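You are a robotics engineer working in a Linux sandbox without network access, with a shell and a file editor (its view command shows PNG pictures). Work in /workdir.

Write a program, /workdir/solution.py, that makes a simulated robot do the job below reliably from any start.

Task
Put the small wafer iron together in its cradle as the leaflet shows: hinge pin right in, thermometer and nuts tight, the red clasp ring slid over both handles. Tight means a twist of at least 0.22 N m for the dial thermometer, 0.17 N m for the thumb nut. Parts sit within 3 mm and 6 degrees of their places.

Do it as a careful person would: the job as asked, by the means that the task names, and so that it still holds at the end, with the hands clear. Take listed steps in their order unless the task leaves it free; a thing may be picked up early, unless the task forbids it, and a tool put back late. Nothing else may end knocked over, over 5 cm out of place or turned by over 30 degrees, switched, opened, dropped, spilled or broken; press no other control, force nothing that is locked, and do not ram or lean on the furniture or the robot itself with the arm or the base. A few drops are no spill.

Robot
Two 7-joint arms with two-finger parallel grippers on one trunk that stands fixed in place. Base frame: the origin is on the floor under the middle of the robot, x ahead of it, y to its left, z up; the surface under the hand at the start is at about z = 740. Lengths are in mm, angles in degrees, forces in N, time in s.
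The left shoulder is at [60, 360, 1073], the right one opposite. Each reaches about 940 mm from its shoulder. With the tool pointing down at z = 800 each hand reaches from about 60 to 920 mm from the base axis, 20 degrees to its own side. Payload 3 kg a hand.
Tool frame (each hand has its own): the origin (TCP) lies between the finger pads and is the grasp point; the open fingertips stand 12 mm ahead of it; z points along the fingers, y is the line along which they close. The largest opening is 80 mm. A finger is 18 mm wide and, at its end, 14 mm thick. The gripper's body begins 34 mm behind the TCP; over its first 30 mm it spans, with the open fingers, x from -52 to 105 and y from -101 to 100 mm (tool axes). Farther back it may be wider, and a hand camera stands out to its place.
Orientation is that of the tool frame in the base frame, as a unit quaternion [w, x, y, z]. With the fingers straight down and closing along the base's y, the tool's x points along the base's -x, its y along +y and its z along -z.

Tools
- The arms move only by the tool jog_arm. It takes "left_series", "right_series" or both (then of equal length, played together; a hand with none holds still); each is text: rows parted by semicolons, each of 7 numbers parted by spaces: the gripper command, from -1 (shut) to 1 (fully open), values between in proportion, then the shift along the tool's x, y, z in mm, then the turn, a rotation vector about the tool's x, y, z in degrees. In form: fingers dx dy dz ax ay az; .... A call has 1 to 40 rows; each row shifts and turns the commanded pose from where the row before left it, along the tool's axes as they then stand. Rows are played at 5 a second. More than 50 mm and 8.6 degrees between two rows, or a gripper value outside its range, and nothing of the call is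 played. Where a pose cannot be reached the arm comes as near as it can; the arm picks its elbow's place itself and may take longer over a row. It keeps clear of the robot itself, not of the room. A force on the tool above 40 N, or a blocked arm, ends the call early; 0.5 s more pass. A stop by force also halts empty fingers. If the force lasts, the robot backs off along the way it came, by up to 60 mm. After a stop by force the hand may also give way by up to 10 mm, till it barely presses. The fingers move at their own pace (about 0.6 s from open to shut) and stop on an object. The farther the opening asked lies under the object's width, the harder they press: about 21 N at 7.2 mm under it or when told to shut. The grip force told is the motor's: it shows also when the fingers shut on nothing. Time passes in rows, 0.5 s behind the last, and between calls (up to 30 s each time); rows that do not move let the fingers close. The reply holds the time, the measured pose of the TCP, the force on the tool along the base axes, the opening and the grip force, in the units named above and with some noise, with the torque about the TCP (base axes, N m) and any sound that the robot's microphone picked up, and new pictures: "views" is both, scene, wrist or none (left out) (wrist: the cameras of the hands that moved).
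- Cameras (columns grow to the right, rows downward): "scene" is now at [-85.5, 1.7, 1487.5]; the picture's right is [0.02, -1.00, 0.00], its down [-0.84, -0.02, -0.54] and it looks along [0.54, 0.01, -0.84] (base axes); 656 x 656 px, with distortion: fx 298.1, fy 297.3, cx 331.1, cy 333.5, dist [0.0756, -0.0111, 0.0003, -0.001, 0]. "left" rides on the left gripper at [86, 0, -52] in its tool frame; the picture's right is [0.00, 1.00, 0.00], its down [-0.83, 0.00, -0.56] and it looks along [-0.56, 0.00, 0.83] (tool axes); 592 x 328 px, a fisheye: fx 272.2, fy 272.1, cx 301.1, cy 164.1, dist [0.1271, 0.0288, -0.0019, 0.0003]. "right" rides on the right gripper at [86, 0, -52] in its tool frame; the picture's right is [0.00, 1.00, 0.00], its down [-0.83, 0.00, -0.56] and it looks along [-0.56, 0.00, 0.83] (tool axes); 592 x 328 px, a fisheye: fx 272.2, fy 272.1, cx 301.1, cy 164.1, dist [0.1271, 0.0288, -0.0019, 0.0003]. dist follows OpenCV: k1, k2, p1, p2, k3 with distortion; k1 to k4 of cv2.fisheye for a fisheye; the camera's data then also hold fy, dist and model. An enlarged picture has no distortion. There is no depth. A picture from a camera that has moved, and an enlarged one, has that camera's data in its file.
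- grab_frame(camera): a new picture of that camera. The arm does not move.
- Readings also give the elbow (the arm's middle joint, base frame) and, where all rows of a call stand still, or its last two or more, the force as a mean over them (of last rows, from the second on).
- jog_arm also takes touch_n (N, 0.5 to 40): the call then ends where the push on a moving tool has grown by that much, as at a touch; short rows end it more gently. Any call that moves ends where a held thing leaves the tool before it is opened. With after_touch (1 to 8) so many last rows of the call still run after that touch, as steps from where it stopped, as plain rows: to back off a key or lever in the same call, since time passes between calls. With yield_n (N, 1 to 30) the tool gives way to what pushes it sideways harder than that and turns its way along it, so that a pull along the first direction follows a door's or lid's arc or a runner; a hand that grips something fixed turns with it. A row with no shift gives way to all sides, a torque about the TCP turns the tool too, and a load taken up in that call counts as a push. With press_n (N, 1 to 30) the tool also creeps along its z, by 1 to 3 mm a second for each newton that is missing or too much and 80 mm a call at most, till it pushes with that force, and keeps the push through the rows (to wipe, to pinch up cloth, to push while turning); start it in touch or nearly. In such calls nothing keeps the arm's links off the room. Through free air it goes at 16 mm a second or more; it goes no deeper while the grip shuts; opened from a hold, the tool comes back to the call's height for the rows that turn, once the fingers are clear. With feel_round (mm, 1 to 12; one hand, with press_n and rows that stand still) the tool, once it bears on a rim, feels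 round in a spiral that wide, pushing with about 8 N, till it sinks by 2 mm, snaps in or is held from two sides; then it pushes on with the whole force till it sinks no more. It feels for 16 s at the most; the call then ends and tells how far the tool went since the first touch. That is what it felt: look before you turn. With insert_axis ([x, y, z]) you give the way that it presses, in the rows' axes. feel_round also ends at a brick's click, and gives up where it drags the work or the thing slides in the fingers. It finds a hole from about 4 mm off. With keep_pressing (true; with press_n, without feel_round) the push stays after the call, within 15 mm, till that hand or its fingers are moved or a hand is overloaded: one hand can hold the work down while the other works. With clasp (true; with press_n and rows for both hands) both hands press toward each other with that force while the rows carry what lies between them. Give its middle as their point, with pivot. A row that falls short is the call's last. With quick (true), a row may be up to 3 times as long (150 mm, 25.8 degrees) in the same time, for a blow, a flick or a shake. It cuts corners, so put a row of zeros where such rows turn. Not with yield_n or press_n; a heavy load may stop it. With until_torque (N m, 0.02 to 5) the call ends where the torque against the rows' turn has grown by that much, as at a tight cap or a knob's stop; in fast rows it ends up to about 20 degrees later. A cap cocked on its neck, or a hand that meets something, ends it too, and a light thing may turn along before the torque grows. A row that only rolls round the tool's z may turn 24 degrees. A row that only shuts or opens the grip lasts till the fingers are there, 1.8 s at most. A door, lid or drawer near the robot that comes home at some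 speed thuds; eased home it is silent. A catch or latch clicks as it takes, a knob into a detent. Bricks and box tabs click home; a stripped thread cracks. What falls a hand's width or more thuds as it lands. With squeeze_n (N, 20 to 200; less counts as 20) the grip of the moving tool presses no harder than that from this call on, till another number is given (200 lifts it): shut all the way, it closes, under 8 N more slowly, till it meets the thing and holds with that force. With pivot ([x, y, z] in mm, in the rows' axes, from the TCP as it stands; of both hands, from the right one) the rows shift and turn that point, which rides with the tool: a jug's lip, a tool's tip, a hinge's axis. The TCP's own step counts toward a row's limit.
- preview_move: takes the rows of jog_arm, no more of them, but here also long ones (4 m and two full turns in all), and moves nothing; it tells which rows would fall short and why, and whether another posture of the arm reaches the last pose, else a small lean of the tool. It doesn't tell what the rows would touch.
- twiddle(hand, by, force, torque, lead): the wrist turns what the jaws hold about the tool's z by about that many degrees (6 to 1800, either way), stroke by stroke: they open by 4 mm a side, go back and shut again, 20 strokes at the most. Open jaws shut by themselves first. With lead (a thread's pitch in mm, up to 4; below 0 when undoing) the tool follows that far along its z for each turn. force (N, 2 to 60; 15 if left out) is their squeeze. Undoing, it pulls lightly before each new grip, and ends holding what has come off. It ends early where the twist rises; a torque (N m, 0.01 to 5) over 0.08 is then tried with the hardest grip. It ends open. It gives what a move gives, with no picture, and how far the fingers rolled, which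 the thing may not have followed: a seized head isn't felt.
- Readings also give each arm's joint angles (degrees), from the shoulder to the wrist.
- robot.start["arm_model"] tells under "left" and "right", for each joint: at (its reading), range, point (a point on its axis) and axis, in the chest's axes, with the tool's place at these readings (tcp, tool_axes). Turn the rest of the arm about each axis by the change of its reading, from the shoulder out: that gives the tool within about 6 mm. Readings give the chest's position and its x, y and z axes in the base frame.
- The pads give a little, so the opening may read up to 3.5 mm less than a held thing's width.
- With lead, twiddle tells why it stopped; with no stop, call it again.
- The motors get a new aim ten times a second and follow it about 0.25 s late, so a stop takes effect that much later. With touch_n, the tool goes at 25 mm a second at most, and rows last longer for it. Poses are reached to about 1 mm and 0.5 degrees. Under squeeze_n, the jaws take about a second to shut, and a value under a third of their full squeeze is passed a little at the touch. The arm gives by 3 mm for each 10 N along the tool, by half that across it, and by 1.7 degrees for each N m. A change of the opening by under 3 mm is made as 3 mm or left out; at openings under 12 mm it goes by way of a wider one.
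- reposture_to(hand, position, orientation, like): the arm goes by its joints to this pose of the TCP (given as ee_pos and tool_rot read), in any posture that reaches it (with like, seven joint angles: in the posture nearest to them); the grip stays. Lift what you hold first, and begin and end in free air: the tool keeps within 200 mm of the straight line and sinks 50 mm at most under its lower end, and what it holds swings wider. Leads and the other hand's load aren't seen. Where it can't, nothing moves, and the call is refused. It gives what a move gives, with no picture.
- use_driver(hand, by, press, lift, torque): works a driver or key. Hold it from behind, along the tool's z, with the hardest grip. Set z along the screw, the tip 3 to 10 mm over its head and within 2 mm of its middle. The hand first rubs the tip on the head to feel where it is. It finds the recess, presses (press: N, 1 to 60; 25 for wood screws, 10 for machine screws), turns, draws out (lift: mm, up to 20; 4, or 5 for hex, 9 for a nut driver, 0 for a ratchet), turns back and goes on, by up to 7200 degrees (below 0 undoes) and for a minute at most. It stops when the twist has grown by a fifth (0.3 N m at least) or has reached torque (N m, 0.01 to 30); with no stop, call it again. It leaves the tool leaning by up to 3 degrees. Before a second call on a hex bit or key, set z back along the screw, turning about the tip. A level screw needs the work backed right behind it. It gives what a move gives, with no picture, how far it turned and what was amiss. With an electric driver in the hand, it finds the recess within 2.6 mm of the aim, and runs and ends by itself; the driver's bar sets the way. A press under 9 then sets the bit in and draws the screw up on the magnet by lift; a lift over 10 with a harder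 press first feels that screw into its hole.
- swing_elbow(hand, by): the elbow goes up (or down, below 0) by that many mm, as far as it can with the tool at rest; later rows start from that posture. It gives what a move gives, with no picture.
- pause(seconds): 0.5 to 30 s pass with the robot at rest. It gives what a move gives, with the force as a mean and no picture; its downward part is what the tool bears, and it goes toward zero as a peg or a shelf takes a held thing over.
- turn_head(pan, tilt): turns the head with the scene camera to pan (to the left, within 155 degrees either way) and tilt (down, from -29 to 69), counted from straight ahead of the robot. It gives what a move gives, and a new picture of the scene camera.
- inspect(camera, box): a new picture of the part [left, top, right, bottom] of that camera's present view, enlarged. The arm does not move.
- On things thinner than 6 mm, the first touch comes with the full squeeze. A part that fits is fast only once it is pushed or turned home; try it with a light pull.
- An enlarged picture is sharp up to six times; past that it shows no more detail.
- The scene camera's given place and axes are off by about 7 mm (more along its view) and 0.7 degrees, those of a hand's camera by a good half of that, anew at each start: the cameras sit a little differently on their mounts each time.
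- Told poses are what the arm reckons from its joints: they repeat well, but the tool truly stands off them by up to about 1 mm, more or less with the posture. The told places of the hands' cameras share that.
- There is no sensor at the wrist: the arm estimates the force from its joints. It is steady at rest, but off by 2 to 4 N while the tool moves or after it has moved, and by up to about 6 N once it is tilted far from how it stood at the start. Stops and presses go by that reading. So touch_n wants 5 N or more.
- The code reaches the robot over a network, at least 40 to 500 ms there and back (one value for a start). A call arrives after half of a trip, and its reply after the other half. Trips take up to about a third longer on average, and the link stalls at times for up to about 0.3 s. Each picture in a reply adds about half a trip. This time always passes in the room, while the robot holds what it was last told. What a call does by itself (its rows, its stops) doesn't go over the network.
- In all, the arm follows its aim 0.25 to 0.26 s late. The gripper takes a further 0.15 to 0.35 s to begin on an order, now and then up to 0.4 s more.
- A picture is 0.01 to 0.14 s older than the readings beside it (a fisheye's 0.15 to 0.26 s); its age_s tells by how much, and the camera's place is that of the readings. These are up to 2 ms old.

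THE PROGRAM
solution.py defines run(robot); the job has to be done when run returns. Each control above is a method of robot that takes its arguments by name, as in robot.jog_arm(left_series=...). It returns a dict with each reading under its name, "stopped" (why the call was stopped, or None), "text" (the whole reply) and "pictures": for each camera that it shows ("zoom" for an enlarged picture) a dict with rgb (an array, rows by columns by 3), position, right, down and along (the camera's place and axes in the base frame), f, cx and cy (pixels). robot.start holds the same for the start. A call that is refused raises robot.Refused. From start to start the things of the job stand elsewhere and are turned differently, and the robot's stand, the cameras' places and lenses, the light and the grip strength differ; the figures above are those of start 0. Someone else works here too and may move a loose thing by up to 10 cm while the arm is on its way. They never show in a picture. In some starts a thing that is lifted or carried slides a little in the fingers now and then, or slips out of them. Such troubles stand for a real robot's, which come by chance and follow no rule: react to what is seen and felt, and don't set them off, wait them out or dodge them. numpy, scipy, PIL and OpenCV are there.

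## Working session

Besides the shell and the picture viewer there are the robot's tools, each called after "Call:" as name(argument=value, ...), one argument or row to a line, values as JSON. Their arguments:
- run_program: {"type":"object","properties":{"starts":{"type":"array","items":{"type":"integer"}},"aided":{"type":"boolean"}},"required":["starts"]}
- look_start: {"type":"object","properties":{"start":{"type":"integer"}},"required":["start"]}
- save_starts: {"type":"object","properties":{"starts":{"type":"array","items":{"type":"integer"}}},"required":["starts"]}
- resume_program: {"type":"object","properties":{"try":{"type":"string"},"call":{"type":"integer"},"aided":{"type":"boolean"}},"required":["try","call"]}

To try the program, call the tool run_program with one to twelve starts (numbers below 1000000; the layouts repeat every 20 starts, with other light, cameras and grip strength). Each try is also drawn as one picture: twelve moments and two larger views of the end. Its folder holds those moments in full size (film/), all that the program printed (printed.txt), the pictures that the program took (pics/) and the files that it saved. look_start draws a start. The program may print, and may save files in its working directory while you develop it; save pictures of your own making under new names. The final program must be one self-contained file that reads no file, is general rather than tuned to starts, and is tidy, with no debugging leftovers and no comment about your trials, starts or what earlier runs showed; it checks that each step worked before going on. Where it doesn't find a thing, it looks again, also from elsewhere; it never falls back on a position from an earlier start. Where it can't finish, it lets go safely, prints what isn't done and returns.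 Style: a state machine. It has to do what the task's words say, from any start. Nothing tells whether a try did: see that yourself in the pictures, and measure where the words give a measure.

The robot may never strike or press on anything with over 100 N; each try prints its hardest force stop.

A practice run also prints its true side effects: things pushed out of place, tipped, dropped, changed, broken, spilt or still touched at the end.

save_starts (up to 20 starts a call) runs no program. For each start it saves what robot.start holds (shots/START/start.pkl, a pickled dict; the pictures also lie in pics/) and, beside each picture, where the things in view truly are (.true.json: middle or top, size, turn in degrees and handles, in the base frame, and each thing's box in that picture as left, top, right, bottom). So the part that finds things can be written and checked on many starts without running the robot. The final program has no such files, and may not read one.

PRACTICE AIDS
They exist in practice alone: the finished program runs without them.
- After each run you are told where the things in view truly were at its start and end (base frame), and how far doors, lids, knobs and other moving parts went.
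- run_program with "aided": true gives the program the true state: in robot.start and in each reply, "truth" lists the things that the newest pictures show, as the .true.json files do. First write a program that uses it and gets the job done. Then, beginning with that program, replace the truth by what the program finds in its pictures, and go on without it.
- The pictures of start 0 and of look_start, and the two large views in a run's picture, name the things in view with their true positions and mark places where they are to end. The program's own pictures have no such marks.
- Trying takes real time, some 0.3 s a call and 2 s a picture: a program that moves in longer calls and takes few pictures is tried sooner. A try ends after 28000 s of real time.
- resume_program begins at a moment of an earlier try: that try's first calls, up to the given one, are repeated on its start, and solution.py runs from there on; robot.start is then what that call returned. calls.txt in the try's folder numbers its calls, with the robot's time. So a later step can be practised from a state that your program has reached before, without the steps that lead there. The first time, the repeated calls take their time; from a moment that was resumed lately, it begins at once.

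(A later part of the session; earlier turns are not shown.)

```bash
cd /workdir; cat src/10_geometry.py src/20_shapes.py src/30_models.py
```

```text
"""Puts the small wafer iron together in its cradle, in the order of its leaflet.

Every part has a model of its edges and colours. The head camera finds the parts roughly and the hand cameras
measure them, on the table, in the fingers and on the iron. A state machine (class Job) fetches one part after
the other, feels it home, screws it tight where the leaflet asks for that, and looks whether it sits right.
Lengths are in mm and angles in degrees; poses are 4 x 4 matrices, in the base frame unless said otherwise.
"""
import collections
import contextlib
import functools
import itertools

import cv2
import numpy as np
from scipy.spatial import KDTree
from scipy.spatial.transform import Rotation

TABLE = 740.0
UP = np.array([0.0, 0.0, 1.0])
inv = np.linalg.inv
norm = np.linalg.norm


# ---------------------------------------------------------------- geometry

def unit(v):
    v = np.asarray(v, float)
    return v / np.maximum(norm(v, axis=-1, keepdims=True), 1e-12)


def pose(shift=(0, 0, 0), turn=(0, 0, 0)):
    """A 4 x 4 pose from a shift and a rotation vector in degrees."""
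    T = np.eye(4)
    T[:3, :3] = Rotation.from_rotvec(np.radians(turn)).as_matrix()
    T[:3, 3] = shift
    return T


def frame(origin, x, z):
    """The pose at origin whose z axis is z and whose x axis lies nearest to x."""
    T = pose(origin)
    z = unit(z)
    y = unit(np.cross(z, x))
    T[:3, :3] = np.column_stack([np.cross(y, z), y, z])
    return T


def apply(T, points):
    return np.asarray(points, float) @ T[:3, :3].T + T[:3, 3]


def placed(T, origin):
    """T's orientation at another origin."""
    T = T.copy()
    T[:3, 3] = origin
    return T


def shifted(T, shift):
    return placed(T, T[:3, 3] + shift)


def raised(T, by):
    return shifted(T, by * UP)


def above(T, other):
    """T, raised if need be to the other pose's level."""
    return raised(T, max(0, other[2, 3] - T[2, 3]))


def nudged(T, twist):
    """T shifted and turned about its own origin, both along the parent's axes."""
    return placed(pose(turn=twist[3:]) @ T, T[:3, 3] + twist[:3])


def rotation_of(T):
    return np.degrees(Rotation.from_matrix(T[:3, :3]).as_rotvec())


def angle_between(a, b):
    return np.degrees(np.arccos(np.clip(unit(a) @ unit(b), -1, 1)))


def bearing(v):
    return np.degrees(np.arctan2(v[1], v[0]))


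def heading(degrees):
    return np.array([np.cos(np.radians(degrees)), np.sin(np.radians(degrees)), 0.0])


def wrap(degrees):
    return (degrees + 180) % 360 - 180


def hand_pose(origin, yaw=0.0, lean=0.0):
    """Fingers down. At yaw 0 the camera is on the robot's side; a positive lean lifts it."""
    return pose(origin, (0, 0, yaw)) @ pose(turn=(0, 180 + lean, 0))


def yaw_of(T):
    """A tool's orientation is a yaw and a swing, the tilt that follows it."""
    return np.degrees(np.arctan2(-T[1, 0] - T[0, 1], T[1, 1] - T[0, 0]))


def swing_of(T):
    return rotation_of(inv(hand_pose((0, 0, 0), yaw_of(T))) @ T)


# ---------------------------------------------------------------- shapes

class Shape:
    """Points along a thing's edges, each with its tangent and the normals of the two faces that
    meet there, and the convex solids (as half spaces) that the thing is made of."""

    def __init__(self, points, tangents, faces, creases, solids=()):
        self.points, self.tangents, self.faces, self.creases = points, tangents, faces, creases
        self.solids = list(solids)

    def __add__(self, other):
        return Shape(np.concatenate([self.points, other.points]),
                     np.concatenate([self.tangents, other.tangents]),
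                     np.concatenate([self.faces, other.faces]),
                     np.concatenate([self.creases, other.creases]), self.solids + other.solids)

    def at(self, T):
        R, shift = T[:3, :3], T[:3, 3]
        return Shape(apply(T, self.points), self.tangents @ R.T, self.faces @ R.T, self.creases,
                     [(n @ R.T, d + n @ R.T @ shift) for n, d in self.solids])

    def __radd__(self, zero):
        return self

    def around(self, point, distance):
        """The same solids with only those edges that lie within distance of point."""
        kept = norm(self.points - point, axis=1) < distance
        return Shape(self.points[kept], self.tangents[kept], self.faces[kept], self.creases[kept], self.solids)

    def unseen(self):
        """The same solids, which hide what is behind them, with no edges of their own."""
        return self.around(0, 0)

    def bare(self):
        """The same edges with no solids, so that those inside holes show."""
        return Shape(self.points, self.tangents, self.faces, self.creases)

    def hides(self, points, eye):
        hidden = np.zeros(len(points), bool)
        for normals, offsets in self.solids:
            outside = points @ normals.T - offsets + 0.15
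            rate = (eye - points) @ normals.T
            crossing = -outside / np.where(abs(rate) < 1e-9, 1e-9, rate)
            hidden |= (np.where(rate <= -1e-9, crossing, 0).max(1, initial=0)
                       < np.where(rate > -1e-9, crossing, 1).min(1, initial=1))
        return hidden

    def visible(self, eye, creases=True):
        """Indices of the edge points that show from eye as an outline or, if asked for, a crease."""
        facing = np.einsum('nkj,nj->nk', self.faces, eye - self.points) > 0
        index = np.flatnonzero((facing[:, 0] != facing[:, 1]) | (facing.all(1) & self.creases & creases))
        return index[~self.hides(self.points[index], eye)]


def loft(rings, pitch, creases=()):
    """A convex solid through level rings of corners, sampled about every pitch mm."""
    V = np.array(rings, float)
    W = np.roll(V, -1, 1)
    side = unit(np.cross(W[:-1] - V[:-1] + W[1:] - V[1:], V[1:] - V[:-1]))
    cap = np.broadcast_to(UP, V[:1].shape)
    layers = np.concatenate([-cap, side, cap])
    edges = []
    for k, i in np.ndindex(V.shape[:2]):
        edges.append((V[k, i], W[k, i], layers[k, i], layers[k + 1, i], k in creases))
        if k + 1 < len(V):
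            edges.append((V[k, i], V[k + 1, i], side[k, i - 1], side[k, i], False))
    samples = []
    for a, b, first, second, crease in edges:
        count = max(1, round(norm(b - a) / pitch))
        samples += [(a + (b - a) * (j + 0.5) / count, unit(b - a), (first, second), crease)
                    for j in range(count)]
    normals = np.concatenate([side.reshape(-1, 3), [-UP, UP]])
    offsets = np.r_[(side * V[:-1]).sum(2).ravel(), -V[0, 0, 2], V[-1, 0, 2]]
    return Shape(*map(np.array, zip(*samples)), [(normals, offsets)])


def circle(radius, z, count):
    a = np.arange(count) * 2 * np.pi / count
    return np.column_stack([radius * np.cos(a), radius * np.sin(a), np.full(count, z)])


def lathe(profile, pitch, creases=()):
    """A turned solid from (radius, z) pairs."""
    count = int(np.clip(2 * np.pi * max(r for r, _ in profile) / pitch, 16, 96))
    swell = 1 / np.cos(np.pi / count)
    return loft([circle(r * swell, z, count) for r, z in profile], pitch, creases)


def prism(outline, z0, z1, pitch, creases=()):
    return loft([[(x, y, z) for x, y in outline] for z in (z0, z1)], pitch, creases)


def box(x0, x1, y0, y1, z0, z1, pitch=3.0, creases=()):
    return prism([(x0, y0), (x1, y0), (x1, y1), (x0, y1)], z0, z1, pitch, creases)


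def rounded(x0, x1, half, r):
    corners = [(x1 - r, r - half), (x1 - r, half - r), (x0 + r, half - r), (x0 + r, r - half)]
    return [corner + r * heading(90 * (k - 1) + a)[:2]
            for k, corner in enumerate(corners) for a in (0, 30, 60, 90)]


def marks(corners, pitch, facing=1):
    """A closed line that shows on a level face, such as the mouth of a hole."""
    corners = np.array(corners, float)
    samples = [(a + (b - a) * (j + 0.5) / count, unit(b - a))
               for a, b in zip(corners, np.roll(corners, -1, 0))
               for count in [round(norm(b - a) / pitch)] for j in range(count)]
    return Shape(*map(np.array, zip(*samples)), np.tile(facing * UP, (len(samples), 2, 1)),
                 np.ones(len(samples), bool))


def rim(radius, z, facing=1, count=24):
    return marks(circle(radius / np.cos(np.pi / count), z, count), 2 * np.pi * radius / count, facing)


# ---------------------------------------------------------------- the things of the job

def spins(step):
    return [pose(turn=(0, 0, a)) for a in range(0, 360, step)]


def either_way_up(twins, height):
    return twins + [pose((0, 0, height), (180, 0, 0)) @ twin for twin in twins]


class Part:
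    """A kind of thing: its convex pieces with their colours, the edges that show on it, the turns with which
    it can rest on a level top, and its twins, the poses that map it onto itself. Upright black walls mirror
    the wood, so the shape that shows as painted may be less than the pieces."""

    def __init__(self, name, pieces, edges=None, painted=None, hull=(), rests=((0, 0, 0),), twins=(np.eye(4),)):
        self.name, self.pieces, self.twins = name, pieces, twins
        self.round = len(twins) > 4
        self.rests = [pose(turn=turn) for turn in rests]
        whole = sum(shape for shape, _ in pieces)
        self.edges, self.painted = edges or whole, painted or whole
        self.solid = (whole + edges if edges else whole).unseen()
        self.colours = ' '.join(sorted({colour for _, colour in pieces}))
        self.cloud = np.concatenate([self.edges.points, *hull])
        self.low, self.high = self.cloud.min(0), self.cloud.max(0)
        self.centre = (self.low + self.high) / 2
        self.radius = norm(self.cloud - self.centre, axis=1).max()

    def middle(self, T):
        return apply(T, self.centre)

    def foot(self, T):
        return apply(T, self.cloud)[:, 2].min()

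    def lying(self, orientation, spot):
        """The pose with that orientation in which the part lies on spot."""
        T = shifted(orientation, spot - self.middle(orientation))
        return raised(T, spot[2] - self.foot(T))

    def hulls(self, T):
        return [apply(T, shape.points) for shape, _ in self.pieces]


# The iron's frame has its origin under the middle of the lower half, x along the handles, z up.
# The plate's frame lies the same way under the plate. All other parts have z along their hole or shaft.
CRADLE_HEIGHT = 24.7
BOARD_HEIGHT = 8.0
HINGE = np.array([-94.0, 0.0, 19.9])
STUDS = (145.0, 205.0)


def tongue(half, z0, z1):
    return prism([(234, -half), (259, -half), (265.6, -5.2), (265.6, 5.2), (259, half), (234, half)], z0, z1, 2.5)


def cradle():
    shape = box(-82, 80, -82, 82, -CRADLE_HEIGHT, 0) + box(80, 203, -29, 29, -CRADLE_HEIGHT, 0)
    for a in (45, 135, 225, 315):
        shape += box(72, 83, -15, 15, 0, 9).at(pose(turn=(0, 0, a)))
    return shape + box(163, 193, 14.5, 26, 0, 8) + box(163, 193, -26, -14.5, 0, 8)


def lower_half():
    def black(floor):
        lug = lathe([(7.9, 14), (8.9, 15), (8.9, 21.1), (7.9, 22.1)], 2)
        sleeve = loft([[(x, y, z) for x, y in rounded(119.5 + i, 234.5 - i, 14 - i, 3.2 - i)]
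                       for i, z in [(2.5, 0), (0.7, 0.7), (0, max(floor, 2.5)), (0, 10.2), (0.7, 12), (2.5, 12.7)]
                       if z >= floor], 4)
        return [lathe([(71.6, max(floor, 2.5)), (71.6, 12.6)], 4.5, creases=[1]), sleeve,
                box(-104.3, -66, -22, 22, floor / 2, 7, 2.5), tongue(7.4, max(floor, 3.1), 11.2),
                lug.at(pose(HINGE, (90, 0, 0))), lug.at(pose(HINGE, (-90, 0, 0)))]

    bar = box(66, 120, -11, 11, 6, 9.5)
    return Part('lower half', [(bar, 'pale')] + [(shape, 'black') for shape in black(0)],
                sum(black(0)) + bar + rim(66.8, 12.6, count=48) + cradle().unseen(), sum(black(8)) + bar,
                hull=[cradle().points])


def upper_plate():
    knuckle = lathe([(7, -13), (8, -12), (8, 12), (7, 13)], 2).at(pose((-94, 0, 8.5), (90, 0, 0)))
    black = [lathe([(71.2, 1), (71.2, 11), (69.7, 12.5)], 4.5), box(-87, -66, -12.2, 12.2, 5.5, 12.4, 2.5), knuckle]
    stud = lathe([(2.9, 12.3), (2.9, 35), (2.9, 49.5), (1.8, 50.9)], 2, creases=[1, 3])
    pale = [box(70, 234.4, -11, 11, 11.8, 12.3), tongue(7.9, 11.8, 12.3),
            lathe([(11.1, 12.5), (11.1, 31.6), (9.1, 33.7)], 2, creases=[0, 1]),
            lathe([(2.9, 33.7), (2.9, 44), (1.8, 45.5)], 2, creases=[2]), *[stud.at(pose((x, 0, 0))) for x in STUDS]]
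    return Part('upper plate', [(shape, 'black') for shape in black] + [(shape, 'pale') for shape in pale],
                hull=[circle(66, 0, 48)])


def hinge_pin():
    shaft, point = lathe([(2.45, 17.9), (2.45, 65.8)], 4), lathe([(2.45, 65.8), (1, 69.9)], 0.4)
    head = lathe([(6.9, 0), (7.85, 1), (7.85, 16.9), (6.9, 17.9)], 2, creases=[0])
    return Part('hinge pin', [(shaft + point, 'pale'), (head, 'brass')], rests=[(0, 90, 0), (0, 96, 0)],
                twins=spins(15))


def heat_cover():
    sheet, hub = lathe([(68.2, 2.5), (68.2, 4)], 5), lathe([(16.2, 8.4), (16.2, 20.8)], 2.5)
    mouth = lathe([(16.2, 8.4), (16.2, 22.4)], 2.5, creases=[1]).bare() + rim(11.45, 22.4, count=32)
    return Part('heat cover', [(sheet, 'pale'), (hub, 'pale')], sheet + hub.unseen() + mouth,
                hull=[circle(16, 0, 24)], twins=spins(15))


def thermometer():
    body = lathe([(21.4, 13), (21.5, 22.3), (20.2, 24)], 2.5, creases=[2]) + lathe([(15.2, 0.5), (15.2, 13)], 2.5)
    return Part('thermometer', [(lathe([(21, 21.3), (20.3, 24)], 2.5), 'pale')], body + rim(18.35, 24, count=40),
                hull=[circle(15, 0, 32)], twins=spins(15))


def spacer():
    body = lathe([(7.8, 0), (8.4, 0.6), (8.4, 9.4), (7.8, 10)], 1.5, creases=[0, 3])
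    return Part('spacer', [(body, 'pale')], body.bare() + rim(3.55, 9) + rim(3.55, 1, -1),
                rests=[(0, 0, 0), (0, 90, 0)], twins=either_way_up(spins(15), 10))


def handle_grip():
    outline = rounded(-53.5, 53.5, 14.8, 8.2)
    holes = sum(rim(3.6, 12.5).at(pose((x, 0, 0))) for x in (-30, 30))
    edges = prism(outline, 0.6, 13.4, 3, creases=[1]).bare() + holes + prism(outline, 0.6, 9, 50).unseen()
    return Part('handle grip', [(prism(outline, 9, 13.4, 3), 'black')], edges, hull=[circle(14, 0, 8)],
                twins=spins(180))


def thumb_nut():
    body = lathe([(10.4, 0), (11.3, 1.4), (11.3, 10.6), (10.4, 12)], 1.8, creases=[0, 3])
    return Part('thumb nut', [(body, 'brass')], body + rim(3.2, 12) + rim(3.2, 0, -1),
                rests=[(0, 0, 0), (0, 90, 0)], twins=either_way_up(spins(15), 12))


def clasp_ring():
    walls = [box(-13.3, 13.3, -11.7, -8.9, -6.65, 6.65), box(-13.3, -10.85, -8.9, 8.9, -6.65, 6.65)]
    mouth = marks([(x, y, 6.65) for x, y in rounded(-10.85, 10.85, 8.9, 0.1)], 1.5)
    outside = box(-13.3, 13.3, -11.7, 11.7, -6.65, 6.65, 1.5, creases=[0, 1]).bare()
    return Part('clasp ring', [(wall.at(T), 'red') for wall in walls for T in spins(180)],
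                outside + mouth + mouth.at(pose(turn=(180, 0, 0))),
                rests=[(0, 0, 0), (0, 90, 0), (90, 0, 0)], twins=either_way_up(spins(180), 0))


def parts_board():
    top = [(x, y, BOARD_HEIGHT) for x in range(-102, 105, 6) for y in range(-72, 75, 6)]
    return Part('parts board', [(box(-105, 105, -75, 75, 0, BOARD_HEIGHT, 4), 'brown')], hull=[top],
                twins=spins(180))


def leaflet():
    """Its frame lies under the middle of the lower edge, with x to the back."""
    slope = pose(turn=(0, 27, 0))
    face = apply(slope, [(0, y, z) for y in range(-210, 211, 12) for z in range(0, 297, 12)])
    stand = [(x, y, z) for x in range(0, 200, 12) for y in (-210, 210) for z in range(0, min(2 * x, 265) + 1, 12)]
    return Part('leaflet', [(box(0, 2, -210, 210, 0, 297, 8).at(slope), 'pale')], hull=[face, stand])


LOWER, PLATE, PIN, COVER, DIAL = lower_half(), upper_plate(), hinge_pin(), heat_cover(), thermometer()
SPACER, GRIP, NUT, RING = spacer(), handle_grip(), thumb_nut(), clasp_ring()
BOARD, LEAFLET = parts_board(), leaflet()
```

```bash
cd /workdir; cat src/40_views.py; cat dev/log.py; cat dev/mock.py
```

```text
# ---------------------------------------------------------------- pictures

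def log_tones(rgb, floor):
    """Lightness, warmth and redness of a picture."""
    red, green, blue = cv2.split(np.log(cv2.GaussianBlur(rgb.astype(np.float32), (0, 0), 0.8) + floor))
    return cv2.merge([(red + green + blue) / 3, red - blue, red - green])


def wood_tone(rgb):
    """The tone of the table top, which fills much of the picture."""
    tones = log_tones(rgb, 8)[::4, ::4].reshape(-1, 3)
    tones = tones[tones[:, 1] > 0.75 * np.percentile(tones[:, 1], 90)]
    return np.median(tones[tones[:, 0] > np.percentile(tones[:, 0], 30)], 0)


def disc(radius):
    return cv2.getStructuringElement(cv2.MORPH_ELLIPSE, (2 * round(radius) + 1,) * 2)


class View:
    """An enlarged picture and the pose of the camera that took it."""

    def __init__(self, picture, camera, wood, tool=None, focus=1.0):
        self.rgb = picture['rgb']
        self.f = picture['f'] * focus
        self.centre = np.array([picture['cx'], picture['cy']])
        self.camera, self.tool = camera, tool
        self.eye = camera[:3, 3]
        self.tones = log_tones(self.rgb, 30) * np.float32([1, 1.5, 1.5])
        light, warmth, redness = cv2.split(log_tones(self.rgb, 8) - wood)
        red = (redness > 0.45) & (redness > 0.7 * warmth)
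        self.masks = dict(black=(light < -0.75) & (warmth < -0.17), pale=(light >= -0.75) & (warmth < -0.27),
                          brass=(warmth > 0.38) & ~red, red=red,
                          brown=(light < -0.42) & (abs(warmth) < 0.2) & (redness > 0.03 + 0.3 * warmth))

    def mask(self, colours):
        return np.any([self.masks[colour] for colour in colours.split()], 0)

    def pixels(self, points, to_camera):
        q = apply(to_camera, points)
        return q[..., :2] / np.maximum(q[..., 2:], 1.0) * self.f + self.centre

    def project(self, points):
        return self.pixels(points, inv(self.camera))

    def inside(self, pixels, margin=4):
        return ((pixels > margin) & (pixels < len(self.rgb) - 1 - margin)).all(-1)

    def shows(self, part, T, blocked=None):
        """The share of the part that lies within the picture and not where it is blocked."""
        pixels = self.project(apply(T, part.cloud))
        columns, rows = np.int32(pixels[self.inside(pixels)]).T
        return (len(rows) - (0 if blocked is None else blocked[rows, columns].sum())) / len(pixels)

    def on_level(self, pixel, z):
        ray = self.camera[:3, :3] @ np.r_[(pixel - self.centre) / self.f, 1]
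        return self.eye + ray * (z - self.eye[2]) / ray[2]

    def scale_at(self, point):
        return self.f / max(apply(inv(self.camera), point)[2], 1.0)

    def covered(self, clouds, margin):
        """Where the hulls of the point clouds show, widened by margin pixels."""
        mask = np.zeros(self.rgb.shape[:2], np.uint8)
        for cloud in clouds:
            cloud = cloud[apply(inv(self.camera), cloud)[:, 2] > 20]
            if len(cloud):
                cv2.fillConvexPoly(mask, cv2.convexHull(np.int32(self.project(cloud))), 1)
        return cv2.dilate(mask, disc(margin)) > 0

    def outline(self, shape, to_camera, creases=True):
        """The shape's visible edge points: indices, pixels, outward normals and pixels per mm."""
        index = shape.visible(inv(to_camera)[:3, 3], creases)
        index = index[self.inside(self.pixels(shape.points[index], to_camera))]
        points = shape.points[index]
        pixels = self.pixels(points, to_camera)
        normals = unit(self.pixels(points + 0.1 * shape.tangents[index], to_camera) - pixels)[:, ::-1] * [1, -1]
        outward = self.pixels(points + 0.1 * shape.faces[index].sum(1), to_camera) - pixels
        normals[(normals * outward).sum(1) < 0] *= -1
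        return index, pixels, normals, self.f / apply(to_camera, points)[:, 2]

    @staticmethod
    def profiles(image, pixels, normals, steps):
        """The image along each normal, smoothed across it."""
        total = 0
        for aside in (-2, 0, 2):
            xy = (pixels + aside * normals[:, ::-1] * [1, -1])[:, None] + normals[:, None] * steps[:, None]
            total = total + cv2.remap(image, xy.astype(np.float32), None, cv2.INTER_LINEAR,
                                      borderMode=cv2.BORDER_REPLICATE)
        return total / 3

    def edges_near(self, pixels, normals, reach, colours=None):
        """Offset to the likeliest edge along each normal within reach pixels, and its clarity.
        With colours, an edge is where these colours end."""
        steps = np.arange(-int(reach) - 2, int(reach) + 2.1, 0.5)
        if colours:
            mask = cv2.GaussianBlur(self.mask(colours).astype(np.float32), (0, 0), 1.2)
            profile = self.profiles(mask, pixels, normals, steps)
            slope = np.maximum(profile[:, :-4] - profile[:, 4:], 0) / 4
        else:
            profile = self.profiles(self.tones, pixels, normals, steps)
            slope = norm(profile[:, 4:] - profile[:, :-4], axis=2)
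        before, here, after = slope[:, :-2], slope[:, 1:-1], slope[:, 2:]
        steps = steps[3:-3]
        merit = (here >= before) * (here > after) * np.sqrt(here) * np.exp(-1.4 * (steps / reach) ** 2)
        best = np.arange(len(pixels)), merit.argmax(1)
        a, b, c = before[best], here[best], after[best]
        offset = steps[best[1]] + 0.25 * np.clip((a - c) / np.minimum(a - 2 * b + c, -1e-9), -2, 2)
        return offset, np.clip((b - 0.025) / 0.08, 0, 1) * (merit[best] > 0)


def adjust(part, views, to_camera, spread, reach, screens=0):
    """Finds the parameters, each expected within its spread of zero, with which
    to_camera(parameters, view) lays the part on the views: first on the borders of its colours,
    from reach mm away, then on all edges. screens are shapes in the part's frame that hide some of it.
    Gives the parameters with the share of the outline that fits."""
    spread = np.maximum(spread, 1e-4)
    x = np.zeros(len(spread))
    while reach > 0.45:
        shape = screens + (part.painted if reach >= 2 else part.edges)
        gaps, weights, slopes, blur = [], [], [], []
        for view in views:
            index, pixels, normals, scale = view.outline(shape, to_camera(x, view), creases=reach < 2)
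            if len(index) == 0:
                continue
            offset, clarity = view.edges_near(pixels, normals, max(3, reach * np.median(scale)),
                                              part.colours if reach >= 2 else None)
            moved = [view.pixels(shape.points[index], to_camera(x + step, view)) - pixels
                     for step in 0.01 * np.eye(len(x))]
            slopes.append(np.einsum('knj,nj->nk', moved, normals) * 100 / scale[:, None])
            gaps.append(offset / scale)
            weights.append(clarity)
            blur.append(np.maximum(0.3, 1 / scale))
        if not gaps:
            return x, 0.0
        gaps, weights, slopes, blur = map(np.concatenate, (gaps, weights, slopes, blur))
        step = np.zeros(len(x))
        for _ in range(6):
            miss = gaps - slopes @ step
            trust = weights / (1 + (miss / np.maximum(0.3 * reach, 0.5 * blur)) ** 2) / (2 * blur) ** 2
            step = np.linalg.solve(slopes.T @ (slopes * trust[:, None]) + np.diag(spread ** -2),
                                   slopes.T @ (trust * gaps) - x / spread ** 2)
        x += step
        reach *= 0.75
    return x, float(np.mean(weights / (1 + ((gaps - slopes @ step) / blur) ** 4)))


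def refine(part, views, guess, spread, reach=5.0, screens=None):
    """The pose near guess that fits the views, and how well it does. screens are in the base frame.
    The arm's readings err a little, so the views may be shifted a little against each other."""
    def to_camera(x, view):
        slack = np.r_[0, 0, 0, x[6:]].reshape(-1, 3)
        return inv(view.camera) @ shifted(nudged(guess, x[:6]), slack[views.index(view)] - slack.mean(0))

    x, match = adjust(part, views, to_camera, np.r_[spread, [0.3] * 3 * len(views[1:])], reach,
                      screens.unseen().at(inv(guess)) if screens else 0)
    return nudged(guess, x[:6]), match


def examine(part, views, guess, screens):
    """Like refine, for a loose part. A small one may also lie on another side, or lean on something."""
    spread = [8, 8, 5, 12, 12, 12] if part.radius < 40 else [8, 8, 3, 3, 3, 8]
    fits = [refine(part, views, guess, spread, 8, screens)]
    if part.radius < 20:
        middle = part.middle(fits[0][0])
        leaning = [pose(turn=tilt * heading(a)) @ guess for tilt in (25, 50) for a in range(0, 360, 45)]
        fits += [refine(part, views, shifted(way, middle - part.middle(way)), spread, 4, screens)
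                 for way in ways_to_lie(part)[::2] + leaning]
    fits.sort(key=lambda fit: -fit[1])
    return max(fits[:1] + [refine(part, views, T, spread, 1.9, screens) for T, _ in fits[:3]], key=lambda fit: fit[1])


def fit_camera(views, iron):
    """The hand camera's mount and focal scale, and the iron's pose, from views of the lower half."""
    def to_camera(x, view):
        slack = x[13:].reshape(-1, 3)[views.index(view)]
        camera = shifted(view.tool, slack) @ MOUNT @ pose(x[6:9], x[9:12])
        return np.diag([1 + x[12] / 100] * 2 + [1, 1]) @ inv(camera) @ nudged(iron, x[:6])

    spread = [20, 20, 0.7, 0.1, 0.1, 4] + [4, 4, 7] + [0.4] * 3 + [0.7] + [0.3] * 3 * len(views)
    x, match = adjust(LOWER, views, to_camera, spread, 25)
    return MOUNT @ pose(x[6:9], x[9:12]), 1 + x[12] / 100, nudged(iron, x[:6]), match


def likeness(part, view, unknown, poses, play):
    """Shifts each pose over its level, by about play mm at most, till the part's colours overlap the view's
    best; pixels that are unknown do not count. Gives the best overlap and its pose."""
    middle = np.mean([part.middle(T) for T in poses], 0)
    half = 24 if part.radius < 100 else 56
    zoom = half / (1.2 * part.radius * view.scale_at(middle))
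    warp = np.column_stack([zoom * np.eye(2), 1.8 * half - zoom * view.project(middle)])

    def patch(mask):
        return cv2.warpAffine(np.float32(mask), warp, (int(3.6 * half),) * 2)

    def overlap(image, stencil):
        return cv2.matchTemplate(image, np.float32(stencil), cv2.TM_CCORR)

    colours = part.colours.split()
    known, seen = patch(~unknown), [patch(view.masks[colour] & ~unknown) for colour in colours]
    clutter = patch(view.mask('black pale ' + part.colours) & ~unknown)
    best = 0.0, poses[0]
    for T in poses:
        paint = np.zeros((2 * half, 2 * half), np.uint8)
        for shape, colour in part.pieces:
            corners = (view.project(apply(T, shape.points)) - view.project(part.middle(T))) * zoom + half
            cv2.fillConvexPoly(paint, cv2.convexHull(np.int32(corners * 8)), 1 + colours.index(colour), shift=3)
        around = (cv2.dilate(paint, disc(4)) > 0) & (cv2.dilate(paint, disc(1)) == 0)
        hits = sum(overlap(image, paint == k + 1) for k, image in enumerate(seen))
        filled = hits / np.maximum(overlap(known, paint > 0), 0.5 * np.count_nonzero(paint))
        spilt = overlap(clutter, around) / np.maximum(overlap(known, around), 1)
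        start = zoom * view.project(part.middle(T)) + warp[:, 2] - half
        allowed = cv2.circle(np.zeros(filled.shape, np.uint8), np.int32(start.round()).tolist(),
                             round(play * half / 1.2 / part.radius), 1, -1)
        _, score, _, corner = cv2.minMaxLoc(filled * (1 - spilt) * allowed)
        if score > best[0]:
            pixel = (np.add(corner, half) - warp[:, 2]) / zoom
            best = score, shifted(T, view.on_level(pixel, part.middle(T)[2]) - part.middle(T))
    return best


def ways_to_lie(part):
    """Orientations that cover how the part may lie on a level top."""
    step = 15 if part.radius < 70 else 4
    span = 360 if len(part.twins) in (1, 24) else 180
    return [pose(turn=(0, 0, yaw)) @ rest for rest in part.rests
            for yaw in range(0, 1 if part.round and rest[2, 2] > 0.99 else span, step)]


def spot(part, view, unknown, level_at):
    """The places in the view where the part seems to lie, best first, each with its likeness."""
    scale = view.scale_at(view.on_level(view.centre, TABLE))
    shape, colour = max(part.pieces, key=lambda piece: np.prod(np.ptp(piece[0].points, axis=0) + 2))
    sides = np.sort(np.ptp(shape.points, axis=0))
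    mask = np.uint8(view.masks[colour] & ~unknown)
    if part.radius < 40:
        mask = cv2.morphologyEx(mask, cv2.MORPH_TOPHAT, np.ones((round(2.6 * part.radius * scale) | 1,) * 2))
    mask = cv2.morphologyEx(mask, cv2.MORPH_OPEN, disc(max(1, 0.8 * scale)))
    _, _, stats, centroids = cv2.connectedComponentsWithStats(mask)
    found = []
    for area, centroid in zip(stats[1:, 4], centroids[1:]):
        point = view.on_level(centroid, TABLE + 10)
        if 0.15 < area / view.scale_at(point) ** 2 / (sides[1] * sides[2]) < 3 and 150 < point[0] < 1100:
            level = level_at(point)
            seed = (shape.points.min(0) + shape.points.max(0)) / 2
            poses = [part.lying(T, np.r_[0, 0, level]) for T in ways_to_lie(part)]
            poses = [shifted(T, view.on_level(centroid, apply(T, seed)[2]) - apply(T, seed)) for T in poses]
            found.append(likeness(part, view, unknown, poses, 25))
    return sorted(found, key=lambda entry: -entry[0])


def track(part, view, centred, last, screens):
    """Like refine, for a half of the iron, which is mostly hidden. It may have slid and swung within its
    play round the pose centred, but is most likely where it was last."""
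    shape = screens.unseen() + part.edges.at(last)
    index, _, normals, scale = view.outline(shape, inv(view.camera))
    if len(index) < 20:
        return last, 0.0
    points, across = apply(inv(last), shape.points[index]), np.array([-0.6, 0.6]) * np.median(scale)

    def contrast(x, y, swing):
        T = centred @ pose(HINGE + (x, y, 0), (0, 0, np.degrees(swing / 300))) @ pose(-HINGE)
        moved = apply(T, points)
        sides = view.profiles(view.tones, view.project(moved), normals, across)
        likely = 1 - norm(moved - shape.points[index], axis=1).mean() / 150
        return np.minimum(norm(sides[:, 0] - sides[:, 1], axis=1), 0.25).mean() * likely, T

    most = 8 if part.name == LOWER.name else 16
    shifts = itertools.product(range(-3, 4), range(-4, 5), range(-most, most + 1))
    best = max(itertools.starmap(contrast, shifts), key=lambda entry: entry[0])[1]
    return refine(part, [view], best, [1, 1, 0.5, 0.1, 0.1, 0.3], 1.5, screens)
import pickle, time, traceback, os
np.set_printoptions(precision=2,suppress=True,linewidth=200)
LOGF=open('log.txt','a'); NV=[0]; JOB=[None]; KEEP={}; MS=[]; LASTV=[None]
def log(*a):
    print(*a,file=LOGF); LOGF.flush()
def pp(T): return f'{T[:3,3].round(1)} r{rotation_of(T).round(1)}'
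_View=View.__init__
def _vi(self,picture,camera,wood,tool=None,focus=1.0):
    _View(self,picture,camera,wood,tool,focus); NV[0]+=1; self.n=NV[0]; LASTV[0]=self
< truncated 207 characters >icture['cx'],cy=picture['cy'],camera=camera,wood=wood,tool=tool,focus=focus),f)
View.__init__=_vi
_adjust=adjust; QUIET=[0]
def adjust(part,views,to_camera,spread,reach,screens=0):
    x,m=_adjust(part,views,to_camera,spread,reach,screens); MS.append(m)
    if not QUIET[0]:
        log('    fit',part.name,[v.n for v in views],np.round(x[:13],2),round(m,2))
        with open('fits.pkl','ab') as f:
            for v in views: pickle.dump((v.n,part.name,m,v.outline(screens+part.edges,to_camera(x,v))[1].astype(np.float32),v.camera@to_camera(x,v)),f)
    return x,m
_tr=track
def track(part,view,guess,last,screens):
    QUIET[0]=1; t=time.process_time(); T,m=_tr(part,view,guess,last,screens); QUIET[0]=0; views=[view]
    log('    track',part.name,[v.n for v in views],(T-guess)[:3,3],rotation_of(T@inv(guess)),round(m,2),f'{time.process_time()-t:.1f}s')
    with open('fits.pkl','ab') as f:
        for v in views: pickle.dump((v.n,'T'+part.name,m,v.outline(screens.unseen()+part.edges.at(T),inv(v.camera))[1].astype(np.float32),T),f)
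    return T,m
_ts=Bench.take_stock
def _take(self,view,hand=()):
    QUIET[0]=1; t=time.process_time(); _ts(self,view,hand); QUIET[0]=0
    log('    stock',view.n,f'{time.process_time()-t:.1f}s',' '.join(f'{t.part.name}({t.part.middle(t.pose)[0]:.0f},{t.part.middle(t.pose)[1]:.0f} {t.trust:.2f})' for t in self.things))
Bench.take_stock=_take
_pm=Job.best_plan
def _bp(self,*a,**k):
    t=time.process_time(); p=_pm(self,*a,**k)
    f=lambda T:f'{T[:3,3].round(0)} yaw {yaw_of(T):.0f} sw {swing_of(T)[:2].round(0)}'
    log('    plan',self.step.part.name,f'{time.process_time()-t:.1f}s',p and f'{p.arm.side} {p.price:.1f} open {p.opening} take {f(p.take)} put {f(p.put)}')
    return p
Job.best_plan=_bp
_rf=refine; BATCH=[None]
def refine(part,views,guess,spread,reach=5.0,screens=None):
    if BATCH[0] is None or QUIET[0]: return _rf(part,views,guess,spread,reach,screens)
    if part not in PARTS.values(): return _rf(part,views,guess,spread,reach,screens)
    QUIET[0]=1; T,m=_rf(part,views,guess,spread,reach,screens); QUIET[0]=0
    BATCH[0].append((m,T,part,views,screens)); return T,m
def batched(f):
    def g(self,*a):
        BATCH[0]=[]
        try: return f(self,*a)
        finally:
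            B,BATCH[0]=BATCH[0],None
            if B:
                m,T,part,views,screens=max(B,key=lambda b:b[0])
                extra=np.round(self.way_to_go(T),1) if f.__name__=='locate' else ''
                log('    best',part.name,[v.n for v in views],part.middle(T).round(1),'z',T[:3,2].round(2),round(m,2),'of',np.round(sorted(b[0] for b in B)[::-1][1:4],2),extra)
                with open('fits.pkl','ab') as o:
                    for v in views: pickle.dump((v.n,part.name,m,v.outline(screens.unseen()+part.edges.at(T),inv(v.camera))[1].astype(np.float32),T),o)
    g.__name__=f.__name__; return g
_g=Job.gauge
def gauge(self):
    h=self.held; QUIET[0]=1
    try: r=_g(self)
    finally: QUIET[0]=0
    P=self.step.part; log('    gauge',P.name,[NV[0]],(P.middle(self.held)-P.middle(h)).round(1),rotation_of(self.held@inv(h)).round(1),round(max(MS[-30:]),2))
    v=LASTV[0]
    with open('fits.pkl','ab') as o: pickle.dump((v.n,P.name,max(MS[-30:]),v.outline(sum(fingers(v.tool,self.arm.width)).unseen()+P.edges.at(v.tool@self.held),inv(v.camera))[1].astype(np.float32),v.tool@self.held),o)
    return r
Job.gauge=gauge
Job.measure=batched(Job.measure); Job.locate=batched(Job.locate)
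class Spy:
    def __init__(s,r): s.r=r; s.start=r.start; s.Refused=r.Refused; s.n=0
    def __getattr__(s,name):
        def call(**k):
            s.n+=1; r=getattr(s.r,name)(**k)
            s.last=r
            if name in('twiddle','reposture_to'):
                log(f'  #{s.n} t={r["clock"]:.0f}',name,k,'|',extra(r))
            return r
        return call
VERBOSE=True
def extra(r): return ' | '.join(l for l in r['text'].split('\n') if not l.startswith(('clock','left_','right_','chest','head','left joints','right joints')))[:600]
_play=Arm.play
def _pl(self,poses,**o):
    st=_play(self,poses,**o); r=self.robot.last; g=poses[-1]
    if o or st or VERBOSE:
        log(f'  #{self.robot.n} t={r["clock"]:.0f} {self.side[0]} n{len(poses)}',*([o] if o else []),self.tcp[:3,3],'err',self.tcp[:3,3]-g[:3,3],rotation_of(self.tcp@inv(g)).round(1),'F',np.array(r[self.side+'_wrist_force']),'J',np.round(self.joints).astype(int),'w',self.width,r[self.side+'_finger_force'],extra(r))
    return st
Arm.play=_pl
MAXTROUBLE=5
def drive(job,state,until=None):
    while state:
        log(f'== {state.__name__} {job.step.part.name if job.step else ""} (call {job.robot.n})')
        if until and until(job,state): return state
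        t=time.process_time()
        try: state=state()
        except Exception as e:
            log('!! trouble',e if isinstance(e,(Trouble,job.robot.Refused)) else traceback.format_exc()); isinstance(e,Trouble) or print('EXC',repr(e)); print(f'[{job.robot.n}]',end=' '); state=job.after(state,e)
        snap(job,state)
        if max(job.setbacks.values(),default=0)>MAXTROUBLE: print('dev stop',job.robot.n); return None
PARTS={p.name:p for p in (LOWER,PLATE,PIN,COVER,DIAL,SPACER,GRIP,NUT,RING,BOARD,LEAFLET)}
import io, base64, zlib
def snap(job,state):
    os.makedirs('snap',exist_ok=True)
    if state is None: return
    class P(pickle.Pickler):
        def persistent_id(s,o):
            if isinstance(o,Part): return ('part',o.name)
            if isinstance(o,Spy): return ('robot',)
            if getattr(o,'__self__',None) is job: return ('state',o.__name__)
            if isinstance(o,np.ndarray) and o.dtype==np.uint8 and o.ndim==3: return ('img',o.shape)
            if isinstance(o,type) and o.__name__ in globals() and globals()[o.__name__] is o: return ('cls',o.__name__)
        def reducer_override(s,o):
            if isinstance(o,tuple) and hasattr(o,'_fields'): return (type(o),tuple(o))
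            return NotImplemented
    b=io.BytesIO()
    try: P(b).dump((job.__dict__,state.__name__,NV[0],job.robot.n))
    except Exception as e: log('snap failed',repr(e)); return
    os.path.exists(f'snap/{job.robot.n}.pkl') or open(f'snap/{job.robot.n}.pkl','wb').write(b.getvalue())
def unsnap(text,robot):
    class U(pickle.Unpickler):
        def persistent_load(s,k):
            return PARTS[k[1]] if k[0]=='part' else getattr(job,k[1]) if k[0]=='state' else robot if k[0]=='robot' else np.zeros(k[1],np.uint8) if k[0]=='img' else globals()[k[1]]
    job=Job.__new__(Job)
    d,name,NV[0],robot.n=U(io.BytesIO(zlib.decompress(base64.b64decode(text)))).load()
    job.__dict__.update(d)
    return job,getattr(job,name)
RESUME=None; HOOK=None; POST=False
def post(job):
    b=job.bench; job.step=b.steps[-1]; p=RING.middle(b.seat(job.step)); job.use(job.arms[1]); log('== post')
    for lean in (-35,-25,-15):
        tool=viewpoint(p,140,bearing(b.bases[PLATE][:3,1]),42,lean)
        if job.arm.reaches(tool) and clearance(tool,hand_boxes(0,80),b.cloud())>10:
            job.travel(tool); v=job.arm.look(p,60); job.locate(v); break
    job.use(None)
def run(robot):
    if RESUME: job,state=unsnap(RESUME,Spy(robot))
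    else: job=Job(Spy(robot)); state=job.find_iron
    try:
        if HOOK: state=HOOK(job,state)
        drive(job,state)
        if POST and job.bench and all(st.done for st in job.bench.steps): post(job)
    except Exception: log(traceback.format_exc()); print(traceback.format_exc()[-600:])
# kinematic mock: true perception, random moves and drops; reports planner troubles and hand collisions
import sys,traceback; sys.path.insert(0,'/workdir/dev')
import sol,p1
from p1 import *
class Refused(Exception): pass
def trial(s,seed,pm=0.25,pd=0.08,verbose=False):
    rng=np.random.default_rng(1000*seed+s)
    job=truth_job(s); b=job.bench; W=list(b.things); notes=[]; hold=[None]; seated={}
    job.robot=type('R',(),dict(Refused=Refused))()
    def say(*a):
        notes.append(' '.join(map(str,a)))
        if verbose: print(*a)
    def fixed(): return [apply(T,p.cloud) for p,T in b.assembled()+[(LEAFLET,b.leaflet)]]
    def place(part,xy,rest=None,yaw=None,but=None):
        R=pose(turn=(0,0,rng.uniform(0,360) if yaw is None else yaw))@(part.rests[rng.integers(len(part.rests))] if rest is None else rest)
        if part is PIN: R=pose(turn=(0,0,rng.uniform(0,360)))@part.rests[0]
        T=part.lying(R,np.r_[xy,b.level_at(np.r_[xy,0])])
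        other=np.concatenate(fixed()+[apply(t.pose,t.part.cloud) for t in W if t.part is not BOARD and t is not but])
        other=other[other[:,2]<T[2,3]+60]
        gap=KDTree(other[:,:2]).query(apply(T,part.cloud)[:,:2])[0].min()
        if len({b.level_at(q) for q in apply(T,part.cloud)[::7]})>1: return None
        return T if gap>GAP and apply(T,part.cloud)[:,0].min()>260 else None
    def nearest(part,T): return min((t for t in W if t.part is part),key=lambda t:norm(part.middle(t.pose)-part.middle(T)),default=None)
    def rm(t): W[:]=[x for x in W if x is not t]
    def play(arm,poses,**o):
        cloud=np.concatenate(fixed()+[apply(t.pose,t.part.cloud) for t in W])
        for k,T in enumerate(poses):
            st=arm.stretch(T)
            if not 185<st<712: say('STRETCH',state.__name__,round(st),T[:3,3].round())
            if abs(arm.twist_at(T)[0])>160: say('TWIST',state.__name__,arm.twist_at(T)[0].round())
            if state.__name__ not in('push','tighten','line_up') and not o:
                g=clearance(T,hand_boxes(max(arm.width,arm.opening)+3,max(arm.width,arm.opening)),near(cloud,T[:3,3],330))
                if g<=0: say('HIT',state.__name__,job.step and job.step.part.name,T[:3,3].round()); break
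            if hold[0] and state.__name__ in('grasp','carry','set_down') and not o and T[2,3]>775 and rng.random()<pd/12:
                part,h=hold[0]; xy=part.middle(T@h)[:2]
                for r in range(5,200,3):
                    P=place(part,xy+rng.normal(0,r,2))
                    if P is not None: break
                if P is None: continue
                W.append(Thing(part,P,1)); hold[0]=None; arm.width=0; arm.aim=arm.tcp=T
                say('drop',part.name,part.middle(P)[:2].round(),P[2,:3].round()); return 'left the tool'
        arm.aim=arm.tcp=poses[-1]
        if arm.opening>arm.width and not hold[0]: arm.width=arm.opening
    def set_opening(arm,w):
        arm.opening=float(np.clip(w,0,80))
        if w==0:
            arm.width=job.plan.hold.width-0.5
            if state.__name__=='grasp':
                part=job.step.part; t=nearest(part,job.thing.pose)
                if job.step in seated: hold[0]=(part,inv(arm.tcp)@seated.pop(job.step))
                else: hold[0]=(part,inv(arm.tcp)@t.pose); rm(t)
        else:
            arm.width=arm.opening
            if hold[0]:
                part,h=hold[0]; hold[0]=None
                if state.__name__ in('push','tighten'): seated[job.step]=b.seat(job.step)
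                else:
                    T=arm.tcp@h; T=min((pose(turn=(0,0,0))@T,),key=id) if job.spot is None else job.spot
                    r=min(part.rests,key=lambda r:min(angle_between(tw[:3,:3]@r[2,:3],T[2,:3]) for tw in part.twins))
                    d=min((tw[:3,:3]@r[2,:3] for tw in part.twins),key=lambda u:-u@T[2,:3])
                    ax=np.cross(T[:3,:3]@d,UP); R=pose(turn=unit(ax)*angle_between(T[:3,:3]@d,UP))@T
                    m=part.middle(T); W.append(Thing(part,part.lying(R,np.r_[m[:2],b.level_at(m)]),1))
    def feel(arm,goal,force,step=1.5):
        if state.__name__=='push':
            goal=job.short_of_seat(job.step.thread)
        play(arm,arm.way(arm.aim,goal,10,2),touch_n=1); return 0
    def screw(arm,turns,torque):
        arm.aim=arm.tcp=raised(arm.aim,-job.step.thread); 
        b.bases[PLATE]=b.centred[PLATE]@pose(HINGE,(0,0,rng.choice([-2,2])))@pose(-HINGE)
        set_opening(arm,HOLDS[job.step.part][0].width+8); return job.step.thread,'twist'
    class V:
        def __init__(v,point,span,tool=None): v.point,v.span,v.tool=np.array(point),span,tool; v.eye=apply(tool,MOUNT[:3,3]) if tool is not None else None
    def take_stock(self,v,hand=()):
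        self.things=[t for t in self.things if norm(t.part.middle(t.pose)-v.point)>v.span/2]
        for t in W:
            if norm(t.part.middle(t.pose)-v.point)<v.span*0.55: self.note(Thing(t.part,t.pose,0.8))
    def fit(part,views,guess,*a,**k):
        if job.step in seated: return guess,0.9
        t=nearest(part,guess)
        return (min((t.pose@tw for tw in part.twins),key=lambda T:norm(rotation_of(inv(T)@guess))),0.9) if t and views and norm(part.middle(t.pose)-part.middle(guess))<10 else (guess,0.1)
    Arm.play,Arm.set_opening,Arm.feel,Arm.screw=play,set_opening,feel,screw
    Arm.look=lambda arm,p,s:V(p,s,arm.tcp); Arm.settle=lambda arm,g,a:None; Arm.rest=lambda arm:None; Arm.wound_up=lambda arm:False
    Bench.take_stock=take_stock; sol.refine=fit; sol.examine=fit
    job.head=type('H',(),dict(look=lambda s,p,span:V(p,span+200)))()
    Job.sight=lambda *a:True; Job.gauge=lambda s:0; Job.sight_tips=lambda s:0
    Job.locate=lambda s,v:(b.seat(s.step),0.9 if s.step in seated else 0)
    for a in job.arms: a.width=a.opening=80
    state=job.choose; n=0; t0=time.time(); moved=0
    while state and n<400:
        n+=1
        if state==job.grasp and job.step not in seated and rng.random()<pm and moved<3:
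            t=nearest(job.step.part,job.thing.pose)
            for _ in range(50):
                T=shifted(nudged(t.pose,np.r_[0,0,0,0,0,rng.uniform(-30,30)]),rng.uniform(40,100)*heading(rng.uniform(0,360)))
                P=place(t.part,t.part.middle(T)[:2],T if abs(t.pose[2,:3]).max()>0.999 else None,0,t)
                if P is not None: rm(t); W.append(Thing(t.part,P,1)); moved+=1; say('move',t.part.name,t.part.middle(P)[:2].round()); break
        if state==job.set_down: say('relay',job.step.part.name,f'{job.plan.price:.0f}',job.plan.hold.width,[] if job.spot is None else (job.spot[:2,3].round(),job.spot[2,:3].round(1)))
        if verbose: print('==',state.__name__,job.step and job.step.part.name)
        try: nxt=state()
        except (Trouble,Refused) as e:
            if 'has been moved' not in str(e) and 'slipped out' not in str(e): say('!!',state.__name__,e)
            if 'no hand' in str(e): pickle.dump(([apply(T,p.cloud) for p,T in b.assembled()+[(LEAFLET,b.leaflet)]]+[apply(t.pose,t.part.cloud) for t in W],job.thing.pose),open(f'/tmp/nohand_{s}_{seed}.pkl','wb')); job.setbacks[job.step]+=4
            nxt=job.after(state,e)
        except Exception: say('EXC',traceback.format_exc()[-700:]); break
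        state=nxt
    ok=all(st.done for st in b.steps)
    print(s,seed,'OK' if ok else 'FAIL',f'{time.time()-t0:.0f}s','; '.join(dict.fromkeys(notes))[:1200],flush=True)
    return job
GAP=12
sol.print=lambda *a:None
if __name__=='__main__':
    seed=int(sys.argv[1])
    for s in sys.argv[2:]:
        if s!='-v': trial(int(s),seed,verbose='-v' in sys.argv,**(dict(pm=0,pd=0) if seed==0 else {}))
```

```bash
cd /workdir; cat dev/h2.py; ls -t runs | head -8; cat runs/$(ls -t runs | head -1)/log.txt | cut -c1-700 | head -40; cat dev/ed.py; cat dev/resume.sh
```

```text
def HOOK(job,state):
    for arm in job.arms:
        arm.opening=80.0; arm.move(arm.home)
    def pv(arm,*goals,step=120,turn=24):
        poses=[]
        for a,b in zip((arm.aim,)+goals,goals): poses+=arm.way(a,b,step,turn)
        steps=[inv(a)@b for a,b in zip([arm.aim]+poses,poses)]
        rows='; '.join(' '.join(f'{v:.4f}' for v in (1,*S[:3,3],*rotation_of(S))) for S in steps)
        try:
            r=job.robot.preview_move(**{arm.side+'_series':rows})
            print(len(poses),'rows',{k:v for k,v in r.items() if k not in('text','pictures') and not k.startswith(('left','right','chest','head'))}, '|', extra(r))
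        except job.robot.Refused as e: print('refused',e)
    def fix(M):
        M=np.array(M); return frame(M[:3,3],M[:3,0],M[:3,2])
    L,R=job.arms
    T=fix([[-0.8638, -0.0885, 0.496, 385.1], [-0.0783, 0.9961, 0.0415, -368.1], [-0.4978, -0.003, -0.8673, 807.1], [0.0, 0.0, 0.0, 1.0]])
    A=hand_pose((467,-326,900),60)
    pv(L,A,placed(A,(467,-326,807)),T)
    L.move(A,placed(A,(467,-326,807)),T); print(L.joints)
    up=raised(T,93)
    pv(L,up,L.home)
    pv(L,up,L.home,step=40,turn=8)
    pv(L,up,L.home,step=2000,turn=400)
    for pull in (70,140):
        pv(L,up,shifted(up,(pull,0,0)),shifted(L.home,(pull,0,0)),L.home)
    pv(L,up,placed(L.home,up[:3,3]),L.home)
    L.move(up,shifted(up,(140,0,0)),shifted(L.home,(140,0,0)),L.home)
    S=fix([[-0.8659, -0.5003, -0.0024, 459.9], [-0.5003, 0.8659, 0.0014, -427.2], [0.0014, 0.0024, -1.0, 841.1], [0.0, 0.0, 0.0, 1.0]])
    K=raised(fix([[0.6929, -0.1995, 0.6929, 447.0094], [-0.141, -0.9799, -0.141, -425.5222], [0.7071, -0.0, -0.7071, 757.7918], [0.0, 0.0, 0.0, 1.0]]),10)
    R.move(raised(S,80),S); print(R.joints)
    P=K@APPROACH
    pv(R,above(P,S),P,K)
    pv(R,above(P,S),P,K,step=40,turn=8)
    pv(R,placed(P,S[:3,3]),above(P,S),P,K)
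    for pull in (70,140):
        pv(R,shifted(S,(pull,0,0)),shifted(above(P,S),(pull,0,0)),above(P,S),P,K)
        pv(R,shifted(S,(pull,0,0)),shifted(placed(P,S[:3,3]),(pull,0,0)),shifted(above(P,S),(pull,0,0)),above(P,S),P,K)
    t=job.robot.last['clock']; print(job.robot.pause(seconds=0.5)['clock'],t)
    return None
033_start91
032_start87
032_start99
032_start97
032_start91
032_start86
032_start95
032_start98
  #1 t=4 l n18 [ 298.8  701.5 1049.6] err [-1.2  1.5 -0.4] [ 0.  -0.1 -0. ] F [ 0.7 -0.3  0.3] J [-12 -28 -41 144 -21  60 -38] w 80.1 0.0 
  #2 t=8 r n12 [ 299.2 -700.9 1049.9] err [-0.8 -0.9 -0.1] [0. 0. 0.] F [-1.2  0.7 -0.9] J [-19 -26 -34 144 -16  59 -42] w 80.1 0.1 
  #4 t=17 l n40 [ 383.8 -368.8  807.9] err [-1.3 -0.7  0.8] [-0.1  0.3 -0.2] F [0.6 1.3 1.2] J [ 80  65 -16  60 -19  51  91] w 80.1 0.1 
  #11 t=21 l n40 [ 492.4 -367.   900.5] err [  192.4 -1067.   -149.5] [  0.9 -29.7   5. ] F [ 1.6 -0.5  1.2] J [ 67  76 -10  27 -20  68  77] w 80.1 0.1 left hand out of reach, approached as far as the arm can: row 7 (row 7: the arm is stretched; short by 34.0 mm and 0.0 degrees)
Traceback (most recent call last):
  File "solution.py", line 1883, in run
    if HOOK: state=HOOK(job,state)
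                   ~~~~^^^^^^^^^^^
  File "solution.py", line 1914, in HOOK
    L.move(up,shifted(up,(140,0,0)),shifted(L.home,(140,0,0)),L.home)
    ~~~~~~^^^^^^^^^^^^^^^^^^^^^^^^^^^^^^^^^^^^^^^^^^^^^^^^^^^^^^^^^^^
  File "solution.py", line 808, in move
    raise Blocked(self, goals[-1], stopped or 'it fell short')
<run_path>.Blocked: the left arm did not get through: out of reach

def sub(p,pairs):
    p='/workdir/src/'+p; s=open(p).read()
    for a,b in pairs:
        assert s.count(a)==1,(p,a,s.count(a))
        s=s.replace(a,b)
    open(p,'w').write(s)
def between(p,a,b,new):
    p='/workdir/src/'+p; s=open(p).read(); i=s.index(a); j=s.index(b,i)
    open(p,'w').write(s[:i]+new+s[j:])
#!/bin/bash
# usage: resume.sh TRY CALL [extra dev files]
cd /workdir; t=$1; c=$2; shift; shift
python3 -c "
import zlib,base64
open('dev/_resume.py','w').write('RESUME=%r\n'%base64.b64encode(zlib.compress(open('runs/$t/snap/$c.pkl','rb').read())).decode())"
dev/build.sh log.py _resume.py "$@"
```

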